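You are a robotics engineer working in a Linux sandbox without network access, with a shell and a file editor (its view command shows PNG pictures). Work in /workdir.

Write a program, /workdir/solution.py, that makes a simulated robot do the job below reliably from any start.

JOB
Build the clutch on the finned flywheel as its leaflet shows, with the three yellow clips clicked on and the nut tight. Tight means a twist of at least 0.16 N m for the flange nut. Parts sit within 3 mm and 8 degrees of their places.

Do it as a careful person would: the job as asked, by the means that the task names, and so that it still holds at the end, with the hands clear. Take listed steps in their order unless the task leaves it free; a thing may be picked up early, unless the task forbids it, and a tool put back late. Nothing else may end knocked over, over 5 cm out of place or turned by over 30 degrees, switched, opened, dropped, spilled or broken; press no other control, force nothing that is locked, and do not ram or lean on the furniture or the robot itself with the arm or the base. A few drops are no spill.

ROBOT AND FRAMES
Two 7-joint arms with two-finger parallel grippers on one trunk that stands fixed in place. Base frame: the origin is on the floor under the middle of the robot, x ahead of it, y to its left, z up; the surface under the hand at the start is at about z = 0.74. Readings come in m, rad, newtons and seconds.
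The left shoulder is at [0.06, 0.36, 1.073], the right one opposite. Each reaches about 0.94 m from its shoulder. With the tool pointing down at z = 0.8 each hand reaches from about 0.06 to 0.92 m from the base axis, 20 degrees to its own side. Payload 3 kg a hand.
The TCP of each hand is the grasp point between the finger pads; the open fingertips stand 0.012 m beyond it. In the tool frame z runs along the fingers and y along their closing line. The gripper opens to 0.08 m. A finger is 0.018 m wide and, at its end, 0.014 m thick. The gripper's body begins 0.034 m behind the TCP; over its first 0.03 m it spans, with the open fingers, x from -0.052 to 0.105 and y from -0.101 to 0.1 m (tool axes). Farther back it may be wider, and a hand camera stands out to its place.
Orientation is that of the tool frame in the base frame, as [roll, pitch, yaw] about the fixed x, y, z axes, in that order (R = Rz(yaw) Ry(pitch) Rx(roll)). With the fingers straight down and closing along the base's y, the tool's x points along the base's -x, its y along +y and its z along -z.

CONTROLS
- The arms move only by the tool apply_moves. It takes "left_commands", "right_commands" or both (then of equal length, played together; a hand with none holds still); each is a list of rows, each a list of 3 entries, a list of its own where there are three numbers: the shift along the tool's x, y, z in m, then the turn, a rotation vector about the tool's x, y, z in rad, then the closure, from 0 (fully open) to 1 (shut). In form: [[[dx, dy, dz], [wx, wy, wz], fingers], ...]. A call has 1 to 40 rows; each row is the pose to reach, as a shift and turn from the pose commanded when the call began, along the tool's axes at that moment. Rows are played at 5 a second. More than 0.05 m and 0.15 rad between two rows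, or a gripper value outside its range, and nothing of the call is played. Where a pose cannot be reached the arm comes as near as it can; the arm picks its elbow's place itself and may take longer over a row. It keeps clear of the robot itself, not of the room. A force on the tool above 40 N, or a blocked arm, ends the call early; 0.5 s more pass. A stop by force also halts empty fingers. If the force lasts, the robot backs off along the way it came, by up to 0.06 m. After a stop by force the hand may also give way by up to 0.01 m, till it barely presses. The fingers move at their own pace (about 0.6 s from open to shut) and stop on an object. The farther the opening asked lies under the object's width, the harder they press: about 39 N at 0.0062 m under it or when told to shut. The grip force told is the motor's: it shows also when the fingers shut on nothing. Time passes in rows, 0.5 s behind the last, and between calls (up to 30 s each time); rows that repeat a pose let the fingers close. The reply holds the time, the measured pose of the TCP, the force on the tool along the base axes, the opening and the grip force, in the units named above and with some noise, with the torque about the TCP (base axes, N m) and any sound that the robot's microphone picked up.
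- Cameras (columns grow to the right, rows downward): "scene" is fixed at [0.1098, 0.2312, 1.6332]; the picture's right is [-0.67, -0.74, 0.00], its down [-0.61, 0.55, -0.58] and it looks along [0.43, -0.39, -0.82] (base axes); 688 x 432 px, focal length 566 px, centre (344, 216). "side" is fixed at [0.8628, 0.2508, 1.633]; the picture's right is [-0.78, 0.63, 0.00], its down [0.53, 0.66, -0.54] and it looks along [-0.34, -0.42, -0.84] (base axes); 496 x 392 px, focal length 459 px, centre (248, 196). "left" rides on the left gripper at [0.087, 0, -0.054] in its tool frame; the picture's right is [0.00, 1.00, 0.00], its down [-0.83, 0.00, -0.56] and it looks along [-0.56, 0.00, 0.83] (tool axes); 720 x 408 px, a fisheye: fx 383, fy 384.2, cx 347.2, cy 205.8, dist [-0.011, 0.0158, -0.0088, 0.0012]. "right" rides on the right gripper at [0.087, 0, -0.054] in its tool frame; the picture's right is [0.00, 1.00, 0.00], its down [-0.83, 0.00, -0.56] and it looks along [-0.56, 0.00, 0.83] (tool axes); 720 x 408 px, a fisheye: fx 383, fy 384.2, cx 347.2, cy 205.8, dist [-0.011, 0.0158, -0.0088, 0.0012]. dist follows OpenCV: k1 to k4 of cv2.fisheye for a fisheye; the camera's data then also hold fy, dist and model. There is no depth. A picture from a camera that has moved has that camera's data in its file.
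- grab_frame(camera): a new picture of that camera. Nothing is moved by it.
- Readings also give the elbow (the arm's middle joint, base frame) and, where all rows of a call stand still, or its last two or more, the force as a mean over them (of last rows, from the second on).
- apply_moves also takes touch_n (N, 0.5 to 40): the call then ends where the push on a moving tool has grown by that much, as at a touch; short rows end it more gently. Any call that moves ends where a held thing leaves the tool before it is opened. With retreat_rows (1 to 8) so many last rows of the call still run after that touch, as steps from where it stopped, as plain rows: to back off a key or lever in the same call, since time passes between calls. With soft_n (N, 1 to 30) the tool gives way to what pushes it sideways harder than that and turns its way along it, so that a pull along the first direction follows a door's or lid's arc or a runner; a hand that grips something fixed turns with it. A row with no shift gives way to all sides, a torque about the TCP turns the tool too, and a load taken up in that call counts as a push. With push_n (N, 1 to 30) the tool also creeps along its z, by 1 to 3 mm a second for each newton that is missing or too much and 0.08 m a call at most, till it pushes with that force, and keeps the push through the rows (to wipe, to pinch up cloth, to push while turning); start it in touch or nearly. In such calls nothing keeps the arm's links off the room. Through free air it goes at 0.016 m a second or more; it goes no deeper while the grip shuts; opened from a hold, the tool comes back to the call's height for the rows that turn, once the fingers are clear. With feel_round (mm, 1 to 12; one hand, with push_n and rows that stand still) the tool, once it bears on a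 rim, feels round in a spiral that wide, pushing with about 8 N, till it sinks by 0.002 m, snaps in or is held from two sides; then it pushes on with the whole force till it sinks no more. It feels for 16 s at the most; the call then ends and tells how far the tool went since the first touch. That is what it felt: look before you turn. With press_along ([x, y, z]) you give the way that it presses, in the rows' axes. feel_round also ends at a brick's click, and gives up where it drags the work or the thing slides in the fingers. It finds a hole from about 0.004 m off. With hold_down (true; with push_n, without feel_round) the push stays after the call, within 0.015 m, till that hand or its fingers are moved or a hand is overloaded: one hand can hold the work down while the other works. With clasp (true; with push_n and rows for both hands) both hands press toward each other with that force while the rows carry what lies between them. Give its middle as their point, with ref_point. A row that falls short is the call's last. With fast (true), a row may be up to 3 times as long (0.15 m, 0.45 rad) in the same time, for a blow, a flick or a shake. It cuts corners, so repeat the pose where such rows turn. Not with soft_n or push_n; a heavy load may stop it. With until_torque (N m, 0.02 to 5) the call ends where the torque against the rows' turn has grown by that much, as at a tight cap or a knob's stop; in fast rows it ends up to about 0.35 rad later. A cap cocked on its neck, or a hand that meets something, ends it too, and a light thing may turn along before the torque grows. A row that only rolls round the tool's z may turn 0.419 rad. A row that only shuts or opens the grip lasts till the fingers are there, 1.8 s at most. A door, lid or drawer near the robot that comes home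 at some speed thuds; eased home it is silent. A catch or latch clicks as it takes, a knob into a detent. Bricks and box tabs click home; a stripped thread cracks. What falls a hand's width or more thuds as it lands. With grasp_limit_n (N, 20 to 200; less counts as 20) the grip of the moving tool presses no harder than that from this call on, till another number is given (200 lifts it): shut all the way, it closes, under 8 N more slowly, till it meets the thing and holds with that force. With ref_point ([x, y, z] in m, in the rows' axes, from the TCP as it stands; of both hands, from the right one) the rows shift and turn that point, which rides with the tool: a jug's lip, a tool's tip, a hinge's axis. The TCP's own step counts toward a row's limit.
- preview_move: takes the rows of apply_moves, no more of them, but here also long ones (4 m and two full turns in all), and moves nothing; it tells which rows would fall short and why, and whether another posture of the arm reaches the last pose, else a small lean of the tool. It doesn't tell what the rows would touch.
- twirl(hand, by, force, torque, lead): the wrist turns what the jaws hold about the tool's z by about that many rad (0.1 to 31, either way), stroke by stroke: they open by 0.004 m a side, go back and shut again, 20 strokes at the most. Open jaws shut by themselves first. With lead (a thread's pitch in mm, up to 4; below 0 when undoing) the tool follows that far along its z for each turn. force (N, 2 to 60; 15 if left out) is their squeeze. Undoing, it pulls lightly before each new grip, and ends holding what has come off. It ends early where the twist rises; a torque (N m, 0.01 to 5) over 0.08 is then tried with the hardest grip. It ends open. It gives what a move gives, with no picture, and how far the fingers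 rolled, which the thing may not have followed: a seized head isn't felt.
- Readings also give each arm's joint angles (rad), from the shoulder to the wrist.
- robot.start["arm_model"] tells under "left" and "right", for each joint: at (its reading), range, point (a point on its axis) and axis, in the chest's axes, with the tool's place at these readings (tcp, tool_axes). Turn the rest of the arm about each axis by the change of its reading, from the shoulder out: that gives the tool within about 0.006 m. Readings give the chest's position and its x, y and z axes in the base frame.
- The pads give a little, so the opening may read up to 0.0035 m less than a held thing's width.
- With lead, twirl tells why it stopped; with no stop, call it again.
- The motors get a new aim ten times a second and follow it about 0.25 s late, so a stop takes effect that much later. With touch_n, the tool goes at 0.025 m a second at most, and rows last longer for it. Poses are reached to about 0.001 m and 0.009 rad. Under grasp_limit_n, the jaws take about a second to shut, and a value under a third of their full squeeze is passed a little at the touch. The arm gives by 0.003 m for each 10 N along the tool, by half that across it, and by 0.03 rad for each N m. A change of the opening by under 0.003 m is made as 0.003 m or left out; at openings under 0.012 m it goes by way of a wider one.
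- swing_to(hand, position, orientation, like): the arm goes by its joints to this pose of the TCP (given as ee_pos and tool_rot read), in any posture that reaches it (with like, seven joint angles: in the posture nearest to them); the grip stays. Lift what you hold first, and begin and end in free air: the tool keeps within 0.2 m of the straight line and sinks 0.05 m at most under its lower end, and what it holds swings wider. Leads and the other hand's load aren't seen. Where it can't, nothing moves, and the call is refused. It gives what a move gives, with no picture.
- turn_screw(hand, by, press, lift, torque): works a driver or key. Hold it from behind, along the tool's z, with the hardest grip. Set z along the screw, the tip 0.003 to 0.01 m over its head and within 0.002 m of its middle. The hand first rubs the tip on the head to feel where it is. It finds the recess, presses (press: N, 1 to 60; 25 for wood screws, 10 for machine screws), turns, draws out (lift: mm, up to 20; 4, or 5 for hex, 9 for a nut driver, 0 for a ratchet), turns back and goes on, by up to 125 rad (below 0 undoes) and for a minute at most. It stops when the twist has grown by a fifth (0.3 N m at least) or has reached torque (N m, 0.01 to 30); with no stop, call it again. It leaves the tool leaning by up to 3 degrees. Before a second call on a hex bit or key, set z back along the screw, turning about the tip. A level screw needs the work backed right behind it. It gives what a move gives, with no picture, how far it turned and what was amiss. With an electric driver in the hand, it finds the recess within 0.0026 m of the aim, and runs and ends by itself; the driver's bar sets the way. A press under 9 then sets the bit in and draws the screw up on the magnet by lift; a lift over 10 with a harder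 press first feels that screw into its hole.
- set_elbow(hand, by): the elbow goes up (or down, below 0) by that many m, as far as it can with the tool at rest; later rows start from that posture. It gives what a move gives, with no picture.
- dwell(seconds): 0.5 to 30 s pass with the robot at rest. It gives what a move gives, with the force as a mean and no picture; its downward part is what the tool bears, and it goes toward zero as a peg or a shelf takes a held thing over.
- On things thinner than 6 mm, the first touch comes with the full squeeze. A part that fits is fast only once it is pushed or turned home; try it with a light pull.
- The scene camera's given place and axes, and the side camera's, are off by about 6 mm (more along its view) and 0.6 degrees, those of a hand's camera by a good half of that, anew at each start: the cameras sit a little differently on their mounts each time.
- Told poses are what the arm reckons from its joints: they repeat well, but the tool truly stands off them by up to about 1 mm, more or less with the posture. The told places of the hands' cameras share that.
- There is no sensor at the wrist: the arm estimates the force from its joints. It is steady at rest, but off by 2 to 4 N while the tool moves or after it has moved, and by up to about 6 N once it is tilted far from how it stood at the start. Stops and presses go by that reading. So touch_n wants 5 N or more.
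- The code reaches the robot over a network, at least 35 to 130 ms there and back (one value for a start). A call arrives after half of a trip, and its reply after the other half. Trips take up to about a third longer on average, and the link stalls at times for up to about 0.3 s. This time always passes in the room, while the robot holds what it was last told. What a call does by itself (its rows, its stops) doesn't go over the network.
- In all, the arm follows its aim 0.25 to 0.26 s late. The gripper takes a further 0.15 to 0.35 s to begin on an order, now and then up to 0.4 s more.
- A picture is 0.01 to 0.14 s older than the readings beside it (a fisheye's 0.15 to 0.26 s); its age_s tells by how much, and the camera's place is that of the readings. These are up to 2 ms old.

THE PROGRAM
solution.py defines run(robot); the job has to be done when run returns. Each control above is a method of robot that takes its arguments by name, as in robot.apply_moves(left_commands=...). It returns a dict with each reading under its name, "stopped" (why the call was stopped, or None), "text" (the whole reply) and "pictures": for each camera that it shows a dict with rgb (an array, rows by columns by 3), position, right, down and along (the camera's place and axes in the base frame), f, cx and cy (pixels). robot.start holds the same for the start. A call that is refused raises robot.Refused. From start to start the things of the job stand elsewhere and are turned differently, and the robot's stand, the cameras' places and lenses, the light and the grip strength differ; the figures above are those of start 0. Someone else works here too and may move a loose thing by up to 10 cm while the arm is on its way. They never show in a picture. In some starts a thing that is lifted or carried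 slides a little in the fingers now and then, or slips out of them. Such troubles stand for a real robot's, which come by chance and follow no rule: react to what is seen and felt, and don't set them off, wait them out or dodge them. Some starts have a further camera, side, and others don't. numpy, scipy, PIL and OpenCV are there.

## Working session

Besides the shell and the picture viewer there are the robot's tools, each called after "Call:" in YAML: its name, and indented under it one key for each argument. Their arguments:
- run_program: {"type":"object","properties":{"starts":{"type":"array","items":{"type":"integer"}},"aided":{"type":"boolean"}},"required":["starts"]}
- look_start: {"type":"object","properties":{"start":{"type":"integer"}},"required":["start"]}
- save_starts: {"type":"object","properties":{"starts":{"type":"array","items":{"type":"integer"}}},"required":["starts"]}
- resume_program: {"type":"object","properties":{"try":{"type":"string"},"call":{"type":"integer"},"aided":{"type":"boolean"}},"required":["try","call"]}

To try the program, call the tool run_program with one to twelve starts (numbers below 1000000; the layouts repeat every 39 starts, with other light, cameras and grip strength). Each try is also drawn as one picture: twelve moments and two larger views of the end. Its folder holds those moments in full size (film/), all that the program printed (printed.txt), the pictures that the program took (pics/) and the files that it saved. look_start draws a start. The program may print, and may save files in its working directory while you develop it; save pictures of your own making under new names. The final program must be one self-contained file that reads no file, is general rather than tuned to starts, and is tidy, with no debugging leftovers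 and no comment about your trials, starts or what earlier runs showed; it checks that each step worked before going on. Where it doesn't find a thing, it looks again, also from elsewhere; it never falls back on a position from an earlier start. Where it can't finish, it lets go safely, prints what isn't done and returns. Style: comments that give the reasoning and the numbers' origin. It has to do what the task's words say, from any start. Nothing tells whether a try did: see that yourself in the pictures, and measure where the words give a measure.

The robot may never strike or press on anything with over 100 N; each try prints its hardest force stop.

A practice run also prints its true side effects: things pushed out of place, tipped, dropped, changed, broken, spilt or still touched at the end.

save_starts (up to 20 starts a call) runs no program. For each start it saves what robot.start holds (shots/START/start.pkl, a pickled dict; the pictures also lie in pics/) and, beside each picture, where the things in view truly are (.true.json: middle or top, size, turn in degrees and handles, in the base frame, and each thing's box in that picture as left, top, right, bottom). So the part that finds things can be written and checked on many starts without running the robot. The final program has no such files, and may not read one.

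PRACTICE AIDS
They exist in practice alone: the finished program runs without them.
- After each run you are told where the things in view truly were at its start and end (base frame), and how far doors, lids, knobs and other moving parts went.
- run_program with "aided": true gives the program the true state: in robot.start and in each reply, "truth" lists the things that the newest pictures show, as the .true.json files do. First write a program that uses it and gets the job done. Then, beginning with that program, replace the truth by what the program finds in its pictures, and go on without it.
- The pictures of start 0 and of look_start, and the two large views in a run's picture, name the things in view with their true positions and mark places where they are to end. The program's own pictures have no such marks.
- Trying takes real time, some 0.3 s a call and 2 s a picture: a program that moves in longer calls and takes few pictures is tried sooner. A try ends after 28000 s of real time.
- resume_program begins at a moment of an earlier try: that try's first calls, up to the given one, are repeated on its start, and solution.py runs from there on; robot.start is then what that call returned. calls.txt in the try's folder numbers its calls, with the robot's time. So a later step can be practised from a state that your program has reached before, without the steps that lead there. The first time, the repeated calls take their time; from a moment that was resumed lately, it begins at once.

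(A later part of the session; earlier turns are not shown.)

```bash
cd /workdir && wc -l src/*.py && cat src/10_base.py src/20_shapes.py
```

```text
   77 src/10_base.py
  199 src/20_shapes.py
  274 src/30_vision.py
  168 src/40_hand.py
  163 src/50_bench.py
  156 src/60_plan.py
  517 src/70_job.py
 1554 total
import cv2
import numpy as np
from scipy import fft, ndimage, spatial
from scipy.spatial.transform import Rotation

MM = 0.001
TURN = 2 * np.pi
UP = np.array([0.0, 0.0, 1.0])


class Trouble(Exception):
    """A step did not work out; the text says what was seen or felt."""


# ---------------------------------------------------------------------------
# Frames
# ---------------------------------------------------------------------------

def spin(vector):
    return Rotation.from_rotvec(vector).as_matrix()


def heading(angle):
    return np.array([np.cos(angle), np.sin(angle), 0.0])


def bearing(vector):
    return np.arctan2(vector[1], vector[0])


def wrap(angle, period=TURN):
    return (angle + period / 2) % period - period / 2


def apart(a, b):
    """Distance between two points as seen from above."""
    return np.hypot(a[0] - b[0], a[1] - b[1])


class Pose:
    def __init__(self, pos=(0, 0, 0), axes=np.eye(3)):
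        self.pos = np.array(pos, float)
        self.axes = axes

    @classmethod
    def flat(cls, pos, yaw=0.0):
        return cls(pos, spin(yaw * UP))

    def __call__(self, points):
        return np.asarray(points, float) @ self.axes.T + self.pos

    def __matmul__(self, other):
        return Pose(self(other.pos), self.axes @ other.axes)

    def inverse(self):
        return Pose(-self.pos @ self.axes, self.axes.T)

    def nudged(self, step):
        """Shifted by step[:3] and turned about its own origin by step[3:]."""
        return Pose(self.pos + step[:3], spin(step[3:]) @ self.axes)

    @property
    def yaw(self):
        return bearing(self.axes[:, 0])

    @property
    def tilt(self):
        return np.arccos(np.clip(self.axes[2, 2], -1, 1))


def tool_axes(yaw, lean=0.0):
    """Fingers down. At yaw 0 the camera is on the robot's side and looks ahead.

    A lean turns the tool about its closing line; above 0 it lowers the camera.
    """
    return spin(yaw * UP) @ spin([0, -lean, 0]) @ np.diag([-1.0, 1.0, -1.0])


# ---------------------------------------------------------------------------
# The parts. Sizes are in mm, measured in calibrated pictures of the kit; a
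# part's origin is in the middle of its underside.
# ---------------------------------------------------------------------------

RING = 25.35            # radius on which the flywheel's pins stand
GUIDE = 1.257           # from a pivot pin anticlockwise to its shoe's guide pin
DISC_TOP = 20.0
PIVOT_TOP = 39.6
COLLAR_TOP = 30.0
SHAFT_TOP = 60.0
STUD_TOP = 72.5
THIRDS = np.arange(3) * TURN / 3

# Colours as multiples of the table's own, each with the leeway that shade and glare call for.
WOOD = (1.05, 0.33)
GREY = (0.2, 0.45)
COPPER = (2.05 - 0.15j, 0.73)
BRONZE = (1.8 + 0.8j, 0.7)
YELLOW = (3.0 + 2.0j, 1.8)


def arc(radius, z, start=0.0, end=TURN, at=(0, 0), count=None):
    """Points on a level circle, each with the direction in which the edge runs."""
    count = count or int(np.clip(radius * abs(end - start) / 1.5, 8, 60))
    a = start + (np.arange(count) + 0.5) * (end - start) / count
    c, s, o = np.cos(a), np.sin(a), np.zeros(count)
    return np.c_[(at[0] + radius * c) * MM, (at[1] + radius * s) * MM, o + z * MM, -s, c, o]


def line(a, b, count=5):
    a, b = np.array(a, float), np.array(b, float)
    along = (b - a) / np.linalg.norm(b - a)
    points = a + np.linspace(0.15, 0.85, count)[:, None] * (b - a)
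    return np.c_[points * MM, np.tile(along, (count, 1))]


def polygon(corners, z, count=5):
    return np.vstack([line((*a[:2], z), (*b[:2], z), count)
                      for a, b in zip(corners, np.roll(corners, 1, axis=0))])


def facing(eye, at=(0, 0)):
    return bearing(eye[:2] / MM - np.asarray(at)[:2])


def near(eye, radius, z, at=(0, 0), half=1.3):
    """The stretch of a circle that is turned toward the eye."""
    a = facing(eye, at)
    return arc(radius, z, a - half, a + half, at)


def far(eye, radius, z, at=(0, 0), half=1.6):
    a = facing(eye, at) + np.pi
    return arc(radius, z, a - half, a + half, at)


def flanks(eye, radius, low, high, at=(0, 0), count=5):
    """The two outlines of an upright cylinder."""
    half = np.arccos(min(1.0, radius / max(apart(eye / MM, at), 1e-6)))
    feet = [np.asarray(at)[:2] + radius * heading(facing(eye, at) + s * half)[:2] for s in (1, -1)]
    return np.vstack([line((*foot, low), (*foot, high), count) for foot in feet])


def moved(edges, pose):
    return np.c_[pose(edges[:, :3]), edges[:, 3:] @ pose.axes.T]


class Shape:
    """What a part looks like.

    face     edges of its level top face, which look the same from everywhere
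    sides    function of the eye: edges that shift with the point of view
    solids   upright cylinders (x, y, radius, low, high) that make up its bulk
    skin     points on its top where its colour shows
    colour   that colour and its leeway (see View.colour)
    period   turn after which it looks the same; 0 for a round part
    """

    def __init__(self, name, face, sides, solids, skin, colour, period=0.0):
        self.name, self.face, self.sides, self.period = name, np.vstack(face), sides, period
        self.skin, self.colour = skin[:, :3], colour
        self.solids = np.array(solids, float) * MM
        self.height = self.solids[:, 4].max()
        self.middle = np.append(self.solids[:, :2].mean(axis=0), 0.0)
        self.radius = max(apart(s, self.middle) + s[2] for s in self.solids)

    def edges(self, eye):
        return np.vstack(self.sides(eye))


def hidden(points, eye, solids):
    """Which of the points lie behind one of the cylinders."""
    ray = eye - points
    x, y, radius, low, high = solids.T[:, :, None]
    rise = np.where(abs(ray[:, 2]) < 1e-6, 1e-6, ray[:, 2])
    ends = np.sort([(low - points[:, 2]) / rise, (high - 0.3 * MM - points[:, 2]) / rise], axis=0)
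    first, last = np.maximum(ends[0], 0), np.minimum(ends[1], 1)
    dx, dy = x - points[:, 0], y - points[:, 1]
    s = (dx * ray[:, 0] + dy * ray[:, 1]) / (ray[:, 0] ** 2 + ray[:, 1] ** 2 + 1e-12)
    s = np.clip(s, first, last)
    miss = np.hypot(dx - s * ray[:, 0], dy - s * ray[:, 1])
    # The 0.3 mm keep a cylinder from hiding its own outline.
    return ((first < last) & (miss < radius - 0.3 * MM)).any(axis=0)


PIVOTS = [RING * heading(a)[:2] for a in THIRDS]
GUIDES = [RING * heading(a + GUIDE)[:2] for a in THIRDS]


def flywheel_sides(eye):
    edges = [far(eye, 50.5, 19.6, half=2.0), near(eye, 50.9, 18.9, half=1.0), near(eye, 51, 4.0, half=0.8),
             near(eye, 12.8, DISC_TOP), far(eye, 12.85, 29.55),
             flanks(eye, 5.85, 36, 59, count=9), flanks(eye, 3.95, 63, 71)]
    for pivot, guide in zip(PIVOTS, GUIDES):
        edges += [flanks(eye, 3.9, 21, 38, pivot, 8), far(eye, 2.6, PIVOT_TOP, pivot, 1.0)[::2],
                  flanks(eye, 1.85, 23, 30, guide, 3)]
    return edges


FLYWHEEL = Shape(
    "flywheel", [arc(50, 19.8)], flywheel_sides,
    [(0, 0, 50.8, 0, 19.0), (0, 0, 12.7, 20, 30), (0, 0, 5.9, 30, SHAFT_TOP), (0, 0, 4, 60, STUD_TOP)]
    + [(*p, 3.9, 20, 38.5) for p in PIVOTS] + [(*g, 1.9, 20, 31) for g in GUIDES],
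    arc(43, DISC_TOP), GREY, TURN / 3)

SHIM_THICK = 1.5
SHIM = Shape(
    "shim", [arc(8.4, SHIM_THICK), arc(4.4, SHIM_THICK)],
    lambda eye: [far(eye, 8.4, SHIM_THICK, half=1.9), near(eye, 4.55, SHIM_THICK, half=1.7)],
    [(0, 0, 8.4, 0, SHIM_THICK)], arc(6.4, SHIM_THICK), COPPER)

# The shims lie on the ribs of a wooden rack, or have slid off them. Its x axis runs along it.
RIBS, RIB_TOP, RACK_TOP = (-46, 0, 46), 15.0, 6.0
RACK_FACE = [polygon([(x - 5, -13), (x + 5, -13), (x + 5, 13), (x - 5, 13)], RIB_TOP) for x in RIBS]
RACK = Shape(
    "rack", RACK_FACE,
    lambda eye: RACK_FACE + [line((-60, y, RACK_TOP), (60, y, RACK_TOP), 24) for y in (-13, 13)],
    [(x, y, 5, RACK_TOP, RIB_TOP) for x in RIBS for y in (-9, 0, 9)]
    + [(x, 0, 13, 0, RACK_TOP) for x in range(-48, 49, 12)],
    line((-60, 0, RACK_TOP), (60, 0, RACK_TOP), 24), (1.2, 0.5), np.pi)

# A shoe's origin is the centre of its curve, which comes to lie on the shaft.
SHOE_TOP = 11.8
SHOE_FACE = [
    arc(4.3, SHOE_TOP, at=PIVOTS[0]), arc(2.85, SHOE_TOP, at=GUIDES[0]),
    arc(8.55, SHOE_TOP, -3.0, 0.0, PIVOTS[0]), arc(16.4, SHOE_TOP, 0.05, 1.45),
    arc(34.0, SHOE_TOP - 0.2, 0.0, 1.45), arc(36.3, SHOE_TOP - 0.3, 0.3, 1.45),
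    line((*17 * heading(1.53)[:2], SHOE_TOP), (*34 * heading(1.53)[:2], SHOE_TOP), 8),
    polygon([(25.1, 14.3), (19.0, 10.8), (15.5, 20.3)], SHOE_TOP, 4)]
SHOE = Shape(
    "shoe", SHOE_FACE, lambda eye: SHOE_FACE,
    [(*PIVOTS[0], 8.4, 0, SHOE_TOP)]
    + [(*26.4 * heading(a)[:2], 9.7, 0, SHOE_TOP) for a in (0.35, 0.65, 0.95, 1.25)],
    arc(30.5, SHOE_TOP, 0.2, 1.4), GREY, TURN)

CLIP_TOP = 8.7
CLIP = Shape(
    "clip", [arc(6.7, CLIP_TOP)],
    lambda eye: [far(eye, 6.85, CLIP_TOP - 0.6), near(eye, 6.85, 0), flanks(eye, 6.85, 0, 8, count=4)],
    [(0, 0, 6.85, 0, CLIP_TOP)], arc(4, CLIP_TOP), YELLOW)

BUSH_TOP = 32.0
BUSH = Shape(
    "bush", [arc(10.0, BUSH_TOP), arc(6.4, BUSH_TOP)],
    lambda eye: [far(eye, 10.2, BUSH_TOP - 0.7), near(eye, 6.4, BUSH_TOP - 0.5, half=1.5),
                 flanks(eye, 10.3, 15, 31, count=7), flanks(eye, 14, 0, 12), near(eye, 14, 0)],
    [(0, 0, 14, 0, 12.5), (0, 0, 10.3, 12.5, BUSH_TOP)], arc(8.2, BUSH_TOP), BRONZE)

DRUM_WEB, DRUM_TOP = 24.5, 38.5
DRUM_HOLES = [arc(5.5, DRUM_WEB, at=27.8 * heading(a), count=10) for a in np.arange(6) * TURN / 6]
DRUM = Shape(
    "drum", [arc(41, DRUM_WEB)] + DRUM_HOLES,
    lambda eye: [far(eye, 41, DRUM_WEB, half=1.8), near(eye, 41, 0, half=1.0), arc(17, DRUM_TOP),
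                 near(eye, 11.2, DRUM_TOP, half=1.5)] + DRUM_HOLES,
    [(0, 0, 41, 0, DRUM_WEB), (0, 0, 17, DRUM_WEB, DRUM_TOP)], arc(37, DRUM_WEB), GREY, TURN / 6)

# The nut's x axis is square to a pair of its flats, 19 mm apart.
NUT_TOP = 14.0
NUT_FACE = [polygon([11.0 * heading((k + 0.5) * TURN / 6) for k in range(6)], NUT_TOP), arc(4.2, NUT_TOP)]
NUT = Shape(
    "nut", NUT_FACE,
    lambda eye: NUT_FACE + [arc(13.45, 2.6)],
    [(0, 0, 13.4, 0, 2.6), (0, 0, 10.4, 2.6, NUT_TOP)], arc(7, NUT_TOP), GREY, TURN / 6)


def assembly(seated):
    """The flywheel with these (shape, seat) pairs on it, as one shape."""
    def sides(eye):
        return flywheel_sides(eye) + [moved(shape.edges(seat.inverse()(eye)), seat) for shape, seat in seated]

    solids = [FLYWHEEL.solids] + [
        np.c_[seat(shape.solids[:, :3] * (1, 1, 0))[:, :2], shape.solids[:, 2], shape.solids[:, 3:] + seat.pos[2]]
        for shape, seat in seated]
    whole = Shape("flywheel", [FLYWHEEL.face], sides, np.vstack(solids) / MM, arc(46, DISC_TOP), GREY, TURN / 3)
    whole.middle, whole.radius = FLYWHEEL.middle, FLYWHEEL.radius
    return whole
```

```bash
cd /workdir && cat src/30_vision.py src/40_hand.py
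```

```text
# ---------------------------------------------------------------------------
# Pictures
# ---------------------------------------------------------------------------

TIP = 12 * MM           # the fingertips stand this far beyond the TCP
WIDE = 80 * MM


def box(xs, ys, zs):
    return np.array([(x, y, z) for x in xs for y in ys for z in zs], float) * MM


def camera_pose(picture):
    axes = np.array([picture["right"], picture["down"], picture["along"]]).T
    return Pose(picture["position"], Rotation.from_matrix(axes).as_matrix())


class View:
    """One picture of a hand's fisheye camera."""

    def __init__(self, hand, picture):
        self.hand, self.tool, self.opening = hand, hand.pose, hand.opening
        self.focal = np.array([picture["f"], picture.get("fy", picture["f"])])
        self.centre = np.array([picture["cx"], picture["cy"]])
        self.dist = np.append(np.asarray(picture["dist"])[::-1], 1.0)
        # In logarithms an edge is as strong in shade as in light; the 12 grey
        # levels that are added keep the grain of black areas from counting.
        smooth = cv2.GaussianBlur(picture["rgb"].astype(np.float32), (0, 0), 0.7)
        self.image = np.log(smooth + 12)
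        tone = np.log(cv2.GaussianBlur(smooth, (0, 0), 0.7) + 3)
        self.chroma = tone[..., :2] - tone[..., 1:]
        self.clear = np.zeros(smooth.shape[:2], np.uint8)
        self.clear[3:-3, 3:-3] = 1
        half = self.opening / 2 / MM
        for s in (1, -1):
            pad = box((-9, 9), (s * half, s * (half + 14)), (-7, 11))
            root = box((-11, 11), (s * (half + 14), s * (half + 27)), (-27,))
            self.cover(self.tool(pad))
            self.cover(self.tool(np.vstack([box((-9, 9), (s * (half + 6), s * (half + 15)), (-6,)), root])))

    @property
    def camera(self):
        return self.tool @ self.hand.mount

    def project(self, points):
        q = self.camera.inverse()(points)
        r = np.hypot(q[..., 0], q[..., 1]) + 1e-12
        angle = np.arctan2(r, q[..., 2])
        return q[..., :2] * (angle * np.polyval(self.dist, angle ** 2) / r)[..., None] * self.focal + self.centre

    def paint(self, mask, points, value, margin=2):
        """Fill the convex outline of these points in a mask."""
        hull = cv2.convexHull(np.round(self.project(points)).astype(np.int32))
        cv2.fillConvexPoly(mask, hull, value)
        cv2.polylines(mask, [hull], True, value, 2 * margin + 1)

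    def cover(self, points):
        """Leave out of all measurements what lies behind these points."""
        self.paint(self.clear, points, 0)

    @staticmethod
    def sample(image, pixels, smooth=cv2.INTER_LINEAR):
        grid = np.atleast_2d(pixels[..., 0]), np.atleast_2d(pixels[..., 1])
        values = cv2.remap(image, *(g.astype(np.float32) for g in grid), smooth)
        return values.reshape(pixels.shape[:-1] + image.shape[2:])

    def shows(self, pixels):
        return self.sample(self.clear, pixels, cv2.INTER_NEAREST) > 0

    def colour(self, pixels):
        """Red over green and green over blue, in logarithms, as one complex number.

        It is divided by the same for the table, which takes out the camera's cast.
        """
        return self.sample(self.chroma, pixels) @ (1, 1j) / self.hand.wood

    def misses(self, edges, reach):
        """Look across each edge for its image, up to reach pixels either way.

        Returns how far off it lies (NaN where there is none), and by how many
        pixels a shift of the point along the base axes would close that gap.
        """
        points = edges[:, :3]
        pixels = self.project(points)
        slope = np.stack([self.project(points + 1e-5 * e) - pixels for e in np.eye(3)], axis=2) / 1e-5
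        along = np.einsum("nij,nj->ni", slope, edges[:, 3:])
        along /= np.linalg.norm(along, axis=1, keepdims=True) + 1e-9
        across = along[:, ::-1] * (1, -1)
        steps = np.arange(-reach - 1, reach + 1.1, 0.5)
        track = pixels[:, None] + steps[:, None] * across[:, None]
        # Three tracks side by side calm the grain.
        profile = sum(self.sample(self.image, track + s * along[:, None], cv2.INTER_CUBIC) for s in (-1, 0, 1)) / 3
        grey = np.exp(profile)
        change = np.linalg.norm(grey[:, 2:] - grey[:, :-2], axis=2) / grey.mean(axis=(1, 2))[:, None]
        before, here, after = change[:, :-2], change[:, 1:-1], change[:, 2:]
        steps = steps[2:-2]
        # Of several edges take a strong and near one; 0.05 is twice the grain.
        merit = np.where((here >= before) & (here > after) & (here > 0.05),
                         np.minimum(here, 0.3) * np.exp(-(steps / reach) ** 2), 0)
        best = np.arange(len(points)), merit.argmax(axis=1)
        bend = before[best] - 2 * here[best] + after[best]
        gap = steps[best[1]] + 0.25 * (before[best] - after[best]) / np.minimum(bend, -1e-9)
        return np.where(merit[best] > 0, gap, np.nan), np.einsum("ni,nij->nj", across, slope)


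def corners(shape, pose):
    """For each cylinder of a part, the points round its two rims."""
    rim = np.array([heading(a) for a in np.arange(24) * TURN / 24])
    return [pose(np.vstack([rim * radius + (x, y, z) for z in (low, high)]))
            for x, y, radius, low, high in shape.solids]


def visible_edges(view, shape, pose, behind=None):
    """The part's edges that this picture can show, in the base frame.

    behind is another (shape, pose) that may hide some of them.
    """
    eye = pose.inverse()(view.camera.pos)
    edges = shape.edges(eye)
    edges = moved(edges[~hidden(edges[:, :3], eye, shape.solids)], pose)
    if behind:
        back = behind[1].inverse()
        edges = edges[~hidden(back(edges[:, :3]), back(view.camera.pos), behind[0].solids)]
    return edges[view.shows(view.project(edges[:, :3]))] if len(edges) else edges


def solve(rows, gaps, prior, reach):
    """Least squares in which stray edges count little; unknowns are in units of their spread."""
    step = np.zeros(len(prior))
    for scale in (reach, reach / 2, max(reach / 4, 0.5), max(reach / 4, 0.5)):
        # Neighbouring points of an edge err alike, so each counts as good to 1 px.
        weight = 1 / (1 + ((gaps - rows @ step) / scale) ** 2)
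        step = np.linalg.solve(rows.T @ (rows * weight[:, None]) + np.eye(len(prior)),
                               rows.T @ (gaps * weight) - prior)
    return step


def spread(shift, height=0.0, tilt=0.0, turn=0.0):
    """How far a pose may be off, in mm and rad, as a matrix in the base axes."""
    return np.diag([shift * MM, shift * MM, height * MM, tilt, tilt, turn])


def match(views, shape, pose, behind=None):
    """The share of the part's edges that the pictures show within a pixel of their place."""
    gaps = [view.misses(edges, 2)[0] for view in views
            if len(edges := visible_edges(view, shape, pose, behind))]
    gaps = np.concatenate(gaps) if gaps else np.zeros(0)
    return np.sum(abs(gaps) < 1) / max(len(gaps), 15)


def fit(views, shape, pose, doubt, reaches=(5, 3, 2, 2), behind=None):
    """Move a part's pose, within the doubt (see spread), till its edges lie on those pictured."""
    total = np.zeros(6)
    for reach in reaches:
        rows, gaps = [np.zeros((0, 6))], [np.zeros(0)]
        for view in views:
            edges = visible_edges(view, shape, pose, behind)
            if len(edges):
                gap, pull = view.misses(edges, reach)
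                found = ~np.isnan(gap)
                rows.append(np.c_[pull, np.cross(edges[:, :3] - pose.pos, pull)][found] @ doubt)
                gaps.append(gap[found])
        step = solve(np.vstack(rows), np.concatenate(gaps), total, reach)
        total += step
        pose = pose.nudged(doubt @ step)
    return pose


def search(view, shape, centre, half, step, most=8):
    """Level poses of a part within half of centre, as (score, pose), best first.

    The picture is redrawn as seen from above at the height of the part's top
    face, where that face has the same outline wherever it lies. Edges are
    compared by direction alone, as glare can make a dark part a bright one.
    """
    size = fft.next_fast_len(int(2 * (half + shape.radius) / step) + 4)
    offsets = (np.arange(size) - size // 2) * step
    x, y = np.meshgrid(centre[0] + offsets, centre[1] + offsets, indexing="ij")
    pixels = view.project(np.stack([x, y, np.full_like(x, centre[2] + shape.face[0, 2])], axis=-1))
    above = cv2.GaussianBlur(view.sample(view.image, pixels), (0, 0), 0.8)
    slope = cv2.Sobel(above, -1, 0, 1, scale=1 / 8) + 1j * cv2.Sobel(above, -1, 1, 0, scale=1 / 8)
    field = (slope ** 2).sum(axis=2)      # squaring makes opposite directions equal
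    field *= ndimage.binary_erosion(view.shows(pixels), iterations=2) / (abs(field) + 0.04 ** 2)
    spectrum = fft.fft2(field.astype(np.complex64))
    turns = max(1, int(shape.period * shape.radius / (2.5 * step)))
    best, best_yaw = np.zeros((size, size)), np.zeros((size, size))
    for yaw in np.arange(turns) * shape.period / turns:
        edges = moved(shape.face - np.r_[shape.middle, 0, 0, 0], Pose.flat((0, 0, 0), yaw))
        pattern = np.zeros((size, size), np.complex64)
        np.add.at(pattern, tuple(np.round(edges[:, :2].T / step).astype(int)), -(edges[:, 3] + 1j * edges[:, 4]) ** 2)
        score = fft.ifft2(spectrum * fft.fft2(pattern).conj()).real / len(edges)
        best_yaw[score > best] = yaw
        best = np.maximum(best, score)
    best[np.maximum(abs(x - centre[0]), abs(y - centre[1])) > half] = 0
    peaks = np.argwhere((best > 0.25) & (best == ndimage.maximum_filter(best, int(shape.radius / step) | 1)))
    peaks = sorted(map(tuple, peaks), key=lambda p: -best[p])[:most]
    return [(best[p], Pose.flat((x[p], y[p], centre[2]), best_yaw[p]) @ Pose(-shape.middle)) for p in peaks]


def turn_to_match(views, shape, pose, behind=None):
    """Try a round part's turn in steps of 2 degrees, for its pins or holes."""
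    tries = [Pose.flat(pose.pos, yaw) for yaw in np.arange(0, shape.period, np.radians(2))]
    return max(tries, key=lambda p: match(views, shape, p, behind))


def pad_edges(view):
    """Straight edges of the black finger pads: a target fixed to the tool (mm, as pictured).

    They run so that the pad lies on the same side of each.
    """
    half, edges = view.opening / 2 / MM, []
    for s in (1, -1):
        ends = [[(9, s * (half + 2), 9.4), (9, s * (half + 9.5), 9.4)],
                [(9, s * (half + 9.15), 9), (9, s * (half + 9.15), -5)],
                [(-9, s * (half + 8), -5.45), (-9, s * (half + 1), -5.45)]]
        edges += [line(*pair[::s], count=7) for pair in ends]
    return moved(np.vstack(edges), view.tool)


def find_pads(hand, view):
    """First correction of a camera's place: of all shifts up to 13 mm, the one that fits the pads."""
    edges = pad_edges(view)
    along = view.project(edges[:, :3] + 1e-4 * edges[:, 3:]) - view.project(edges[:, :3])
    inward = along[:, ::-1] * (-1, 1) / np.linalg.norm(along, axis=1, keepdims=True)
    steps = np.arange(-13, 13.1, 0.5) * MM
    shifts = np.stack(np.meshgrid(steps, steps, steps[::2]), axis=-1).reshape(-1, 3)
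    grey, scores = view.image.mean(axis=2), []
    for some in np.array_split(shifts, 16):
        pixels = view.project(edges[:, :3] - (some @ view.camera.axes.T)[:, None])
        darker = view.sample(grey, pixels - 2 * inward) - view.sample(grey, pixels + 2 * inward)
        scores.append((np.clip(darker, -0.2, 0.4) * (pixels[..., 1] < len(grey) - 3)).sum(axis=1))
    hand.mount = hand.mount @ Pose(shifts[np.concatenate(scores).argmax()])
    calibrate(hand, [view], reaches=(3, 2, 2))


def calibrate(hand, views, shape=None, pose=None, reaches=(6, 4, 3, 2, 2)):
    """Correct the place of a hand's camera on its mount.

    The finger pads fix it near the TCP. A part that was pictured from several
    sides also fixes its aim; that part's pose is found along with it.
    """
    # The mount is off by some 3 mm and 0.35 degrees; told poses, by 0.2 mm between nearby postures.
    scale = np.r_[[3 * MM] * 3, [0.006] * 3, np.diag(spread(10, 3, 0, 0.1)), [0.2 * MM] * 3 * len(views)]
    total = np.zeros(len(scale))
    total[:6] = np.r_[hand.mount.pos - hand.told_mount.pos,
                      Rotation.from_matrix(hand.mount.axes @ hand.told_mount.axes.T).as_rotvec()] / scale[:6]
    for reach in reaches:
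        rows, gaps = [], []
        for i, view in enumerate(views):
            own = slice(12 + 3 * i, 15 + 3 * i)
            targets = [(pad_edges(view), None)]
            if shape:
                here = Pose(pose.pos + (total * scale)[own], pose.axes)
                targets.append((visible_edges(view, shape, here), here))
            for edges, here in targets:
                if not len(edges):
                    continue
                gap, pull = view.misses(edges, reach)
                row = np.zeros((len(gap), len(scale)))
                row[:, :3] = -pull @ view.tool.axes
                row[:, 3:6] = -np.cross(edges[:, :3] - view.camera.pos, pull) @ view.tool.axes
                if here:
                    row[:, 6:12] = np.c_[pull, np.cross(edges[:, :3] - here.pos, pull)]
                    row[:, own] = pull
                rows.append(row[~np.isnan(gap)] * scale)
                gaps.append(gap[~np.isnan(gap)])
        step = solve(np.vstack(rows), np.concatenate(gaps), total, reach)
        total += step
        hand.mount = hand.mount.nudged((step * scale)[:6])
        if shape:
            pose = pose.nudged((step * scale)[6:12])
    return pose


# ---------------------------------------------------------------------------
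# The arms
# ---------------------------------------------------------------------------

STILL = ((0, 0, 0), (0, 0, 0))
REACH = 0.695           # shoulder to wrist; the arm is straight at 0.72


class Hand:
    def __init__(self, robot, side):
        self.robot, self.side = robot, side
        self.out = 1 if side == "left" else -1          # the way along y to its own side
        start = robot.start
        self.model = {k: np.array(v) for k, v in start["arm_model"][side].items()}
        self.chest = Pose(start["chest position"], np.array(start["chest axes"]).T)
        self.shoulder = self.chest(self.model["point"][0])
        self.snaps = 0          # how often a snap was heard while this hand worked
        self.read(start)
        self.told_mount = self.mount = self.pose.inverse() @ camera_pose(start["pictures"][side])
        self.yaw, self.lean = bearing(self.pose.axes[:, 1]) - np.pi / 2, 0.0
        self.closure = float(np.clip(1 - self.opening / WIDE, 0, 1))
        self.wood = None        # the table's colour to this hand's camera
        self.load = None

    def read(self, reply):
        mine = lambda name: np.array(reply[f"{self.side}_{name}"], float)
        self.pose = Pose(mine("ee_pos"), Rotation.from_euler("xyz", mine("tool_rot")).as_matrix())
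        self.opening, self.squeeze = float(mine("opening")), float(mine("grasp_force"))
        self.force, self.torque = mine("contact_force"), mine("torque")
        self.joints, self.elbow = mine("joint angles"), mine("elbow")
        self.stopped = reply["stopped"]
        self.snaps += any(line.startswith("heard") and "snap" in line for line in reply["text"].splitlines())

    @property
    def pos(self):
        return self.pose.pos

    def look(self):
        """A picture is up to 0.26 s old, so the arm first rests for longer than that."""
        self.read(self.robot.dwell(seconds=0.5))
        return View(self, self.robot.grab_frame(camera=self.side)["pictures"][self.side])

    def play(self, rows, **options):
        rows = [[[float(v) for v in shift], [float(v) for v in turn], self.closure] for shift, turn in rows]
        self.read(self.robot.apply_moves(**{f"{self.side}_commands": rows}, **options))

    def move(self, pos, yaw=None, lean=None, pace=0.02, **options):
        """Go straight to a pose; pace is the mean length of a row. False if it was stopped."""
        yaw, lean = self.yaw if yaw is None else yaw, self.lean if lean is None else lean
        start, yaw0, lean0 = self.pose, self.yaw, self.lean
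        # What the tool stands off its nominal attitude is taken out on the way.
        slack = Rotation.from_matrix(tool_axes(yaw0, lean0).T @ start.axes).as_rotvec()
        angle = abs(yaw - yaw0) + abs(lean - lean0) + np.linalg.norm(slack)
        count = int(max(1, np.ceil(np.linalg.norm(pos - start.pos) / pace), np.ceil(angle / 0.11)))
        if count > 36:
            return (self.move((start.pos + pos) / 2, (yaw0 + yaw) / 2, (lean0 + lean) / 2, pace, **options)
                    and self.move(pos, yaw, lean, pace, **options))
        rows = []
        for i in range(1, count + 1):
            s = i / count - 0.3 * np.sin(TURN * i / count) / TURN       # eases in and out
            axes = tool_axes(yaw0 + s * (yaw - yaw0), lean0 + s * (lean - lean0)) @ spin((1 - s) * slack)
            rows.append((s * (pos - start.pos) @ start.axes, Rotation.from_matrix(start.axes.T @ axes).as_rotvec()))
        self.play(rows, **options)
        self.yaw, self.lean = yaw, lean
        if self.stopped:
            self.take_attitude()
        return not self.stopped

    def roll(self, angle, sink=0.0, step=0.35, wait=0, **options):
        """Turn the upright tool clockwise, as seen from above, and go down by sink meanwhile."""
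        shares = np.linspace(0, 1, int(np.ceil(abs(angle) / step)) + 1)[1:]
        self.play([STILL] * wait + [((0, 0, s * sink), (0, 0, s * angle)) for s in shares], **options)
        self.take_attitude()

    def take_attitude(self):
        """Take yaw and lean from the readings; a lean within the arm's accuracy counts as none."""
        ahead = bearing(self.pose.axes[:, 1]) - np.pi / 2
        self.yaw = self.wound(ahead, self.pos)
        self.lean = np.round(np.arcsin(self.pose.axes[:, 2] @ heading(ahead)) / 0.05) * 0.05

    def chain(self, joints):
        """The tool's pose at these joint angles, and each joint's axis and a point on it."""
        frame, axes, points = self.chest, [], []
        for turn, axis, point in zip(joints - self.model["at"], self.model["axis"], self.model["point"]):
            axes.append(frame.axes @ axis)
            points.append(frame(point))
            frame = frame @ Pose(point, spin(turn * axis)) @ Pose(-point)
        return frame @ Pose(self.model["tcp"], self.model["tool_axes"].T), np.array(axes), np.array(points)

    def posture(self, pos, yaw, lean):
        """Joint angles for this stance with the upper arm untwisted, which keeps the elbow on top."""
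        ahead = bearing(pos - self.shoulder)
        joints = np.array([-self.out * ahead, 0.4, 0, 2.0, 0, 0.75, -self.out * (ahead - yaw)])
        for _ in range(10):
            tool, axes, points = self.chain(joints)
            miss = np.r_[pos - tool.pos, Rotation.from_matrix(tool_axes(yaw, lean) @ tool.axes.T).as_rotvec()]
            effect = np.c_[np.cross(axes, tool.pos - points), axes].T * (1, 1, 0, 1, 1, 1, 1)
            joints += np.clip(np.linalg.lstsq(effect, miss, rcond=0.01)[0], -0.4, 0.4)
        return np.clip(joints, *self.model["range"].T)

    def swing(self, pos, yaw, lean):
        """Go by the joints. Over many straight moves the elbow would wander, and a wall stands close beside it."""
        try:
            self.read(self.robot.swing_to(
                hand=self.side, position=pos.tolist(), like=self.posture(pos, yaw, lean).tolist(),
                orientation=Rotation.from_matrix(tool_axes(yaw, lean)).as_euler("xyz").tolist()))
        except self.robot.Refused:
            self.move(pos, yaw, lean)
        self.take_attitude()

    def settle(self, pos):
        """Take out the last half millimetre that friction in the joints leaves."""
        for _ in range(2):
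            if apart(pos, self.pos) > 0.4 * MM:
                self.move(self.pos + 0.7 * (pos - self.pos))

    def press(self, force, rows, **options):
        self.play([STILL] * rows, push_n=force, **options)

    def ease(self):
        """Take a push off again: the arm gives 0.3 mm for each newton."""
        self.play([((0, 0, -0.3 * MM * max(self.force[2], 0)), STILL[1])] * 2)

    def set_jaws(self, opening, **options):
        self.closure = float(np.clip(1 - opening / WIDE, 0, 1))
        self.play([STILL] * 3, **options)

    def mid_yaw(self, pos):
        """The yaw at which the last joint is in the middle of its range."""
        return bearing(pos - self.shoulder) + self.out * self.model["range"][6].mean()

    def wound(self, yaw, pos):
        """The yaw, give or take whole turns, that lies nearest to that."""
        return self.mid_yaw(pos) + wrap(yaw - self.mid_yaw(pos))

    def yaw_range(self, pos):
        """The yaws that keep the last joint 0.2 rad off its stops."""
        half = np.ptp(self.model["range"][6]) / 2 - 0.2
        return self.mid_yaw(pos) - half, self.mid_yaw(pos) + half

    def wrist(self, tool):
        """The wrist's centre lies 0.21 m behind the TCP and 0.088 m aside, toward the shoulder."""
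        back = tool((0, 0, -0.21))
        aside = (self.shoulder - back) @ tool.axes * (1, 1, 0)
        return back + 0.088 * tool.axes @ aside / np.linalg.norm(aside)

    def stretch(self, pos, yaw, lean=0.0):
        """How far the wrist is from the shoulder; without end if the yaw is out of range."""
        low, high = self.yaw_range(pos)
        if not low <= yaw <= high:
            return np.inf
        return np.linalg.norm(self.wrist(Pose(pos, tool_axes(yaw, lean))) - self.shoulder)

    def room(self, points, tool, opening):
        """How near the hand and wrist come to any of these points, 30 mm counting as ample."""
        points = points[np.linalg.norm(points - tool((0, 0, -0.15)), axis=1) < 0.25]
        p = tool.inverse()(points) / MM
        p[:, 1] = abs(p[:, 1])
        half = opening / 2 / MM
        boxes = [((-9, 0, -6), (9, half + 14, 12)),          # fingers and what they close over
                 ((-11, 0, -34), (11, half + 27, -6)),       # their roots
                 ((-52, 0, -110), (40, 101, -34)),           # body
                 ((40, 0, -110), (125, 35, -34))]            # camera
        gaps = [np.linalg.norm(np.maximum(np.maximum(low - p, p - high), 0), axis=1) for low, high in boxes]
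        gaps.append(np.hypot(np.maximum(np.hypot(p[:, 0], p[:, 1]) - 65, 0), np.maximum(p[:, 2] + 110, 0)))
        gaps.append(np.linalg.norm(points - self.wrist(tool), axis=1) / MM - 90)
        return np.min(gaps, initial=30) * MM
```

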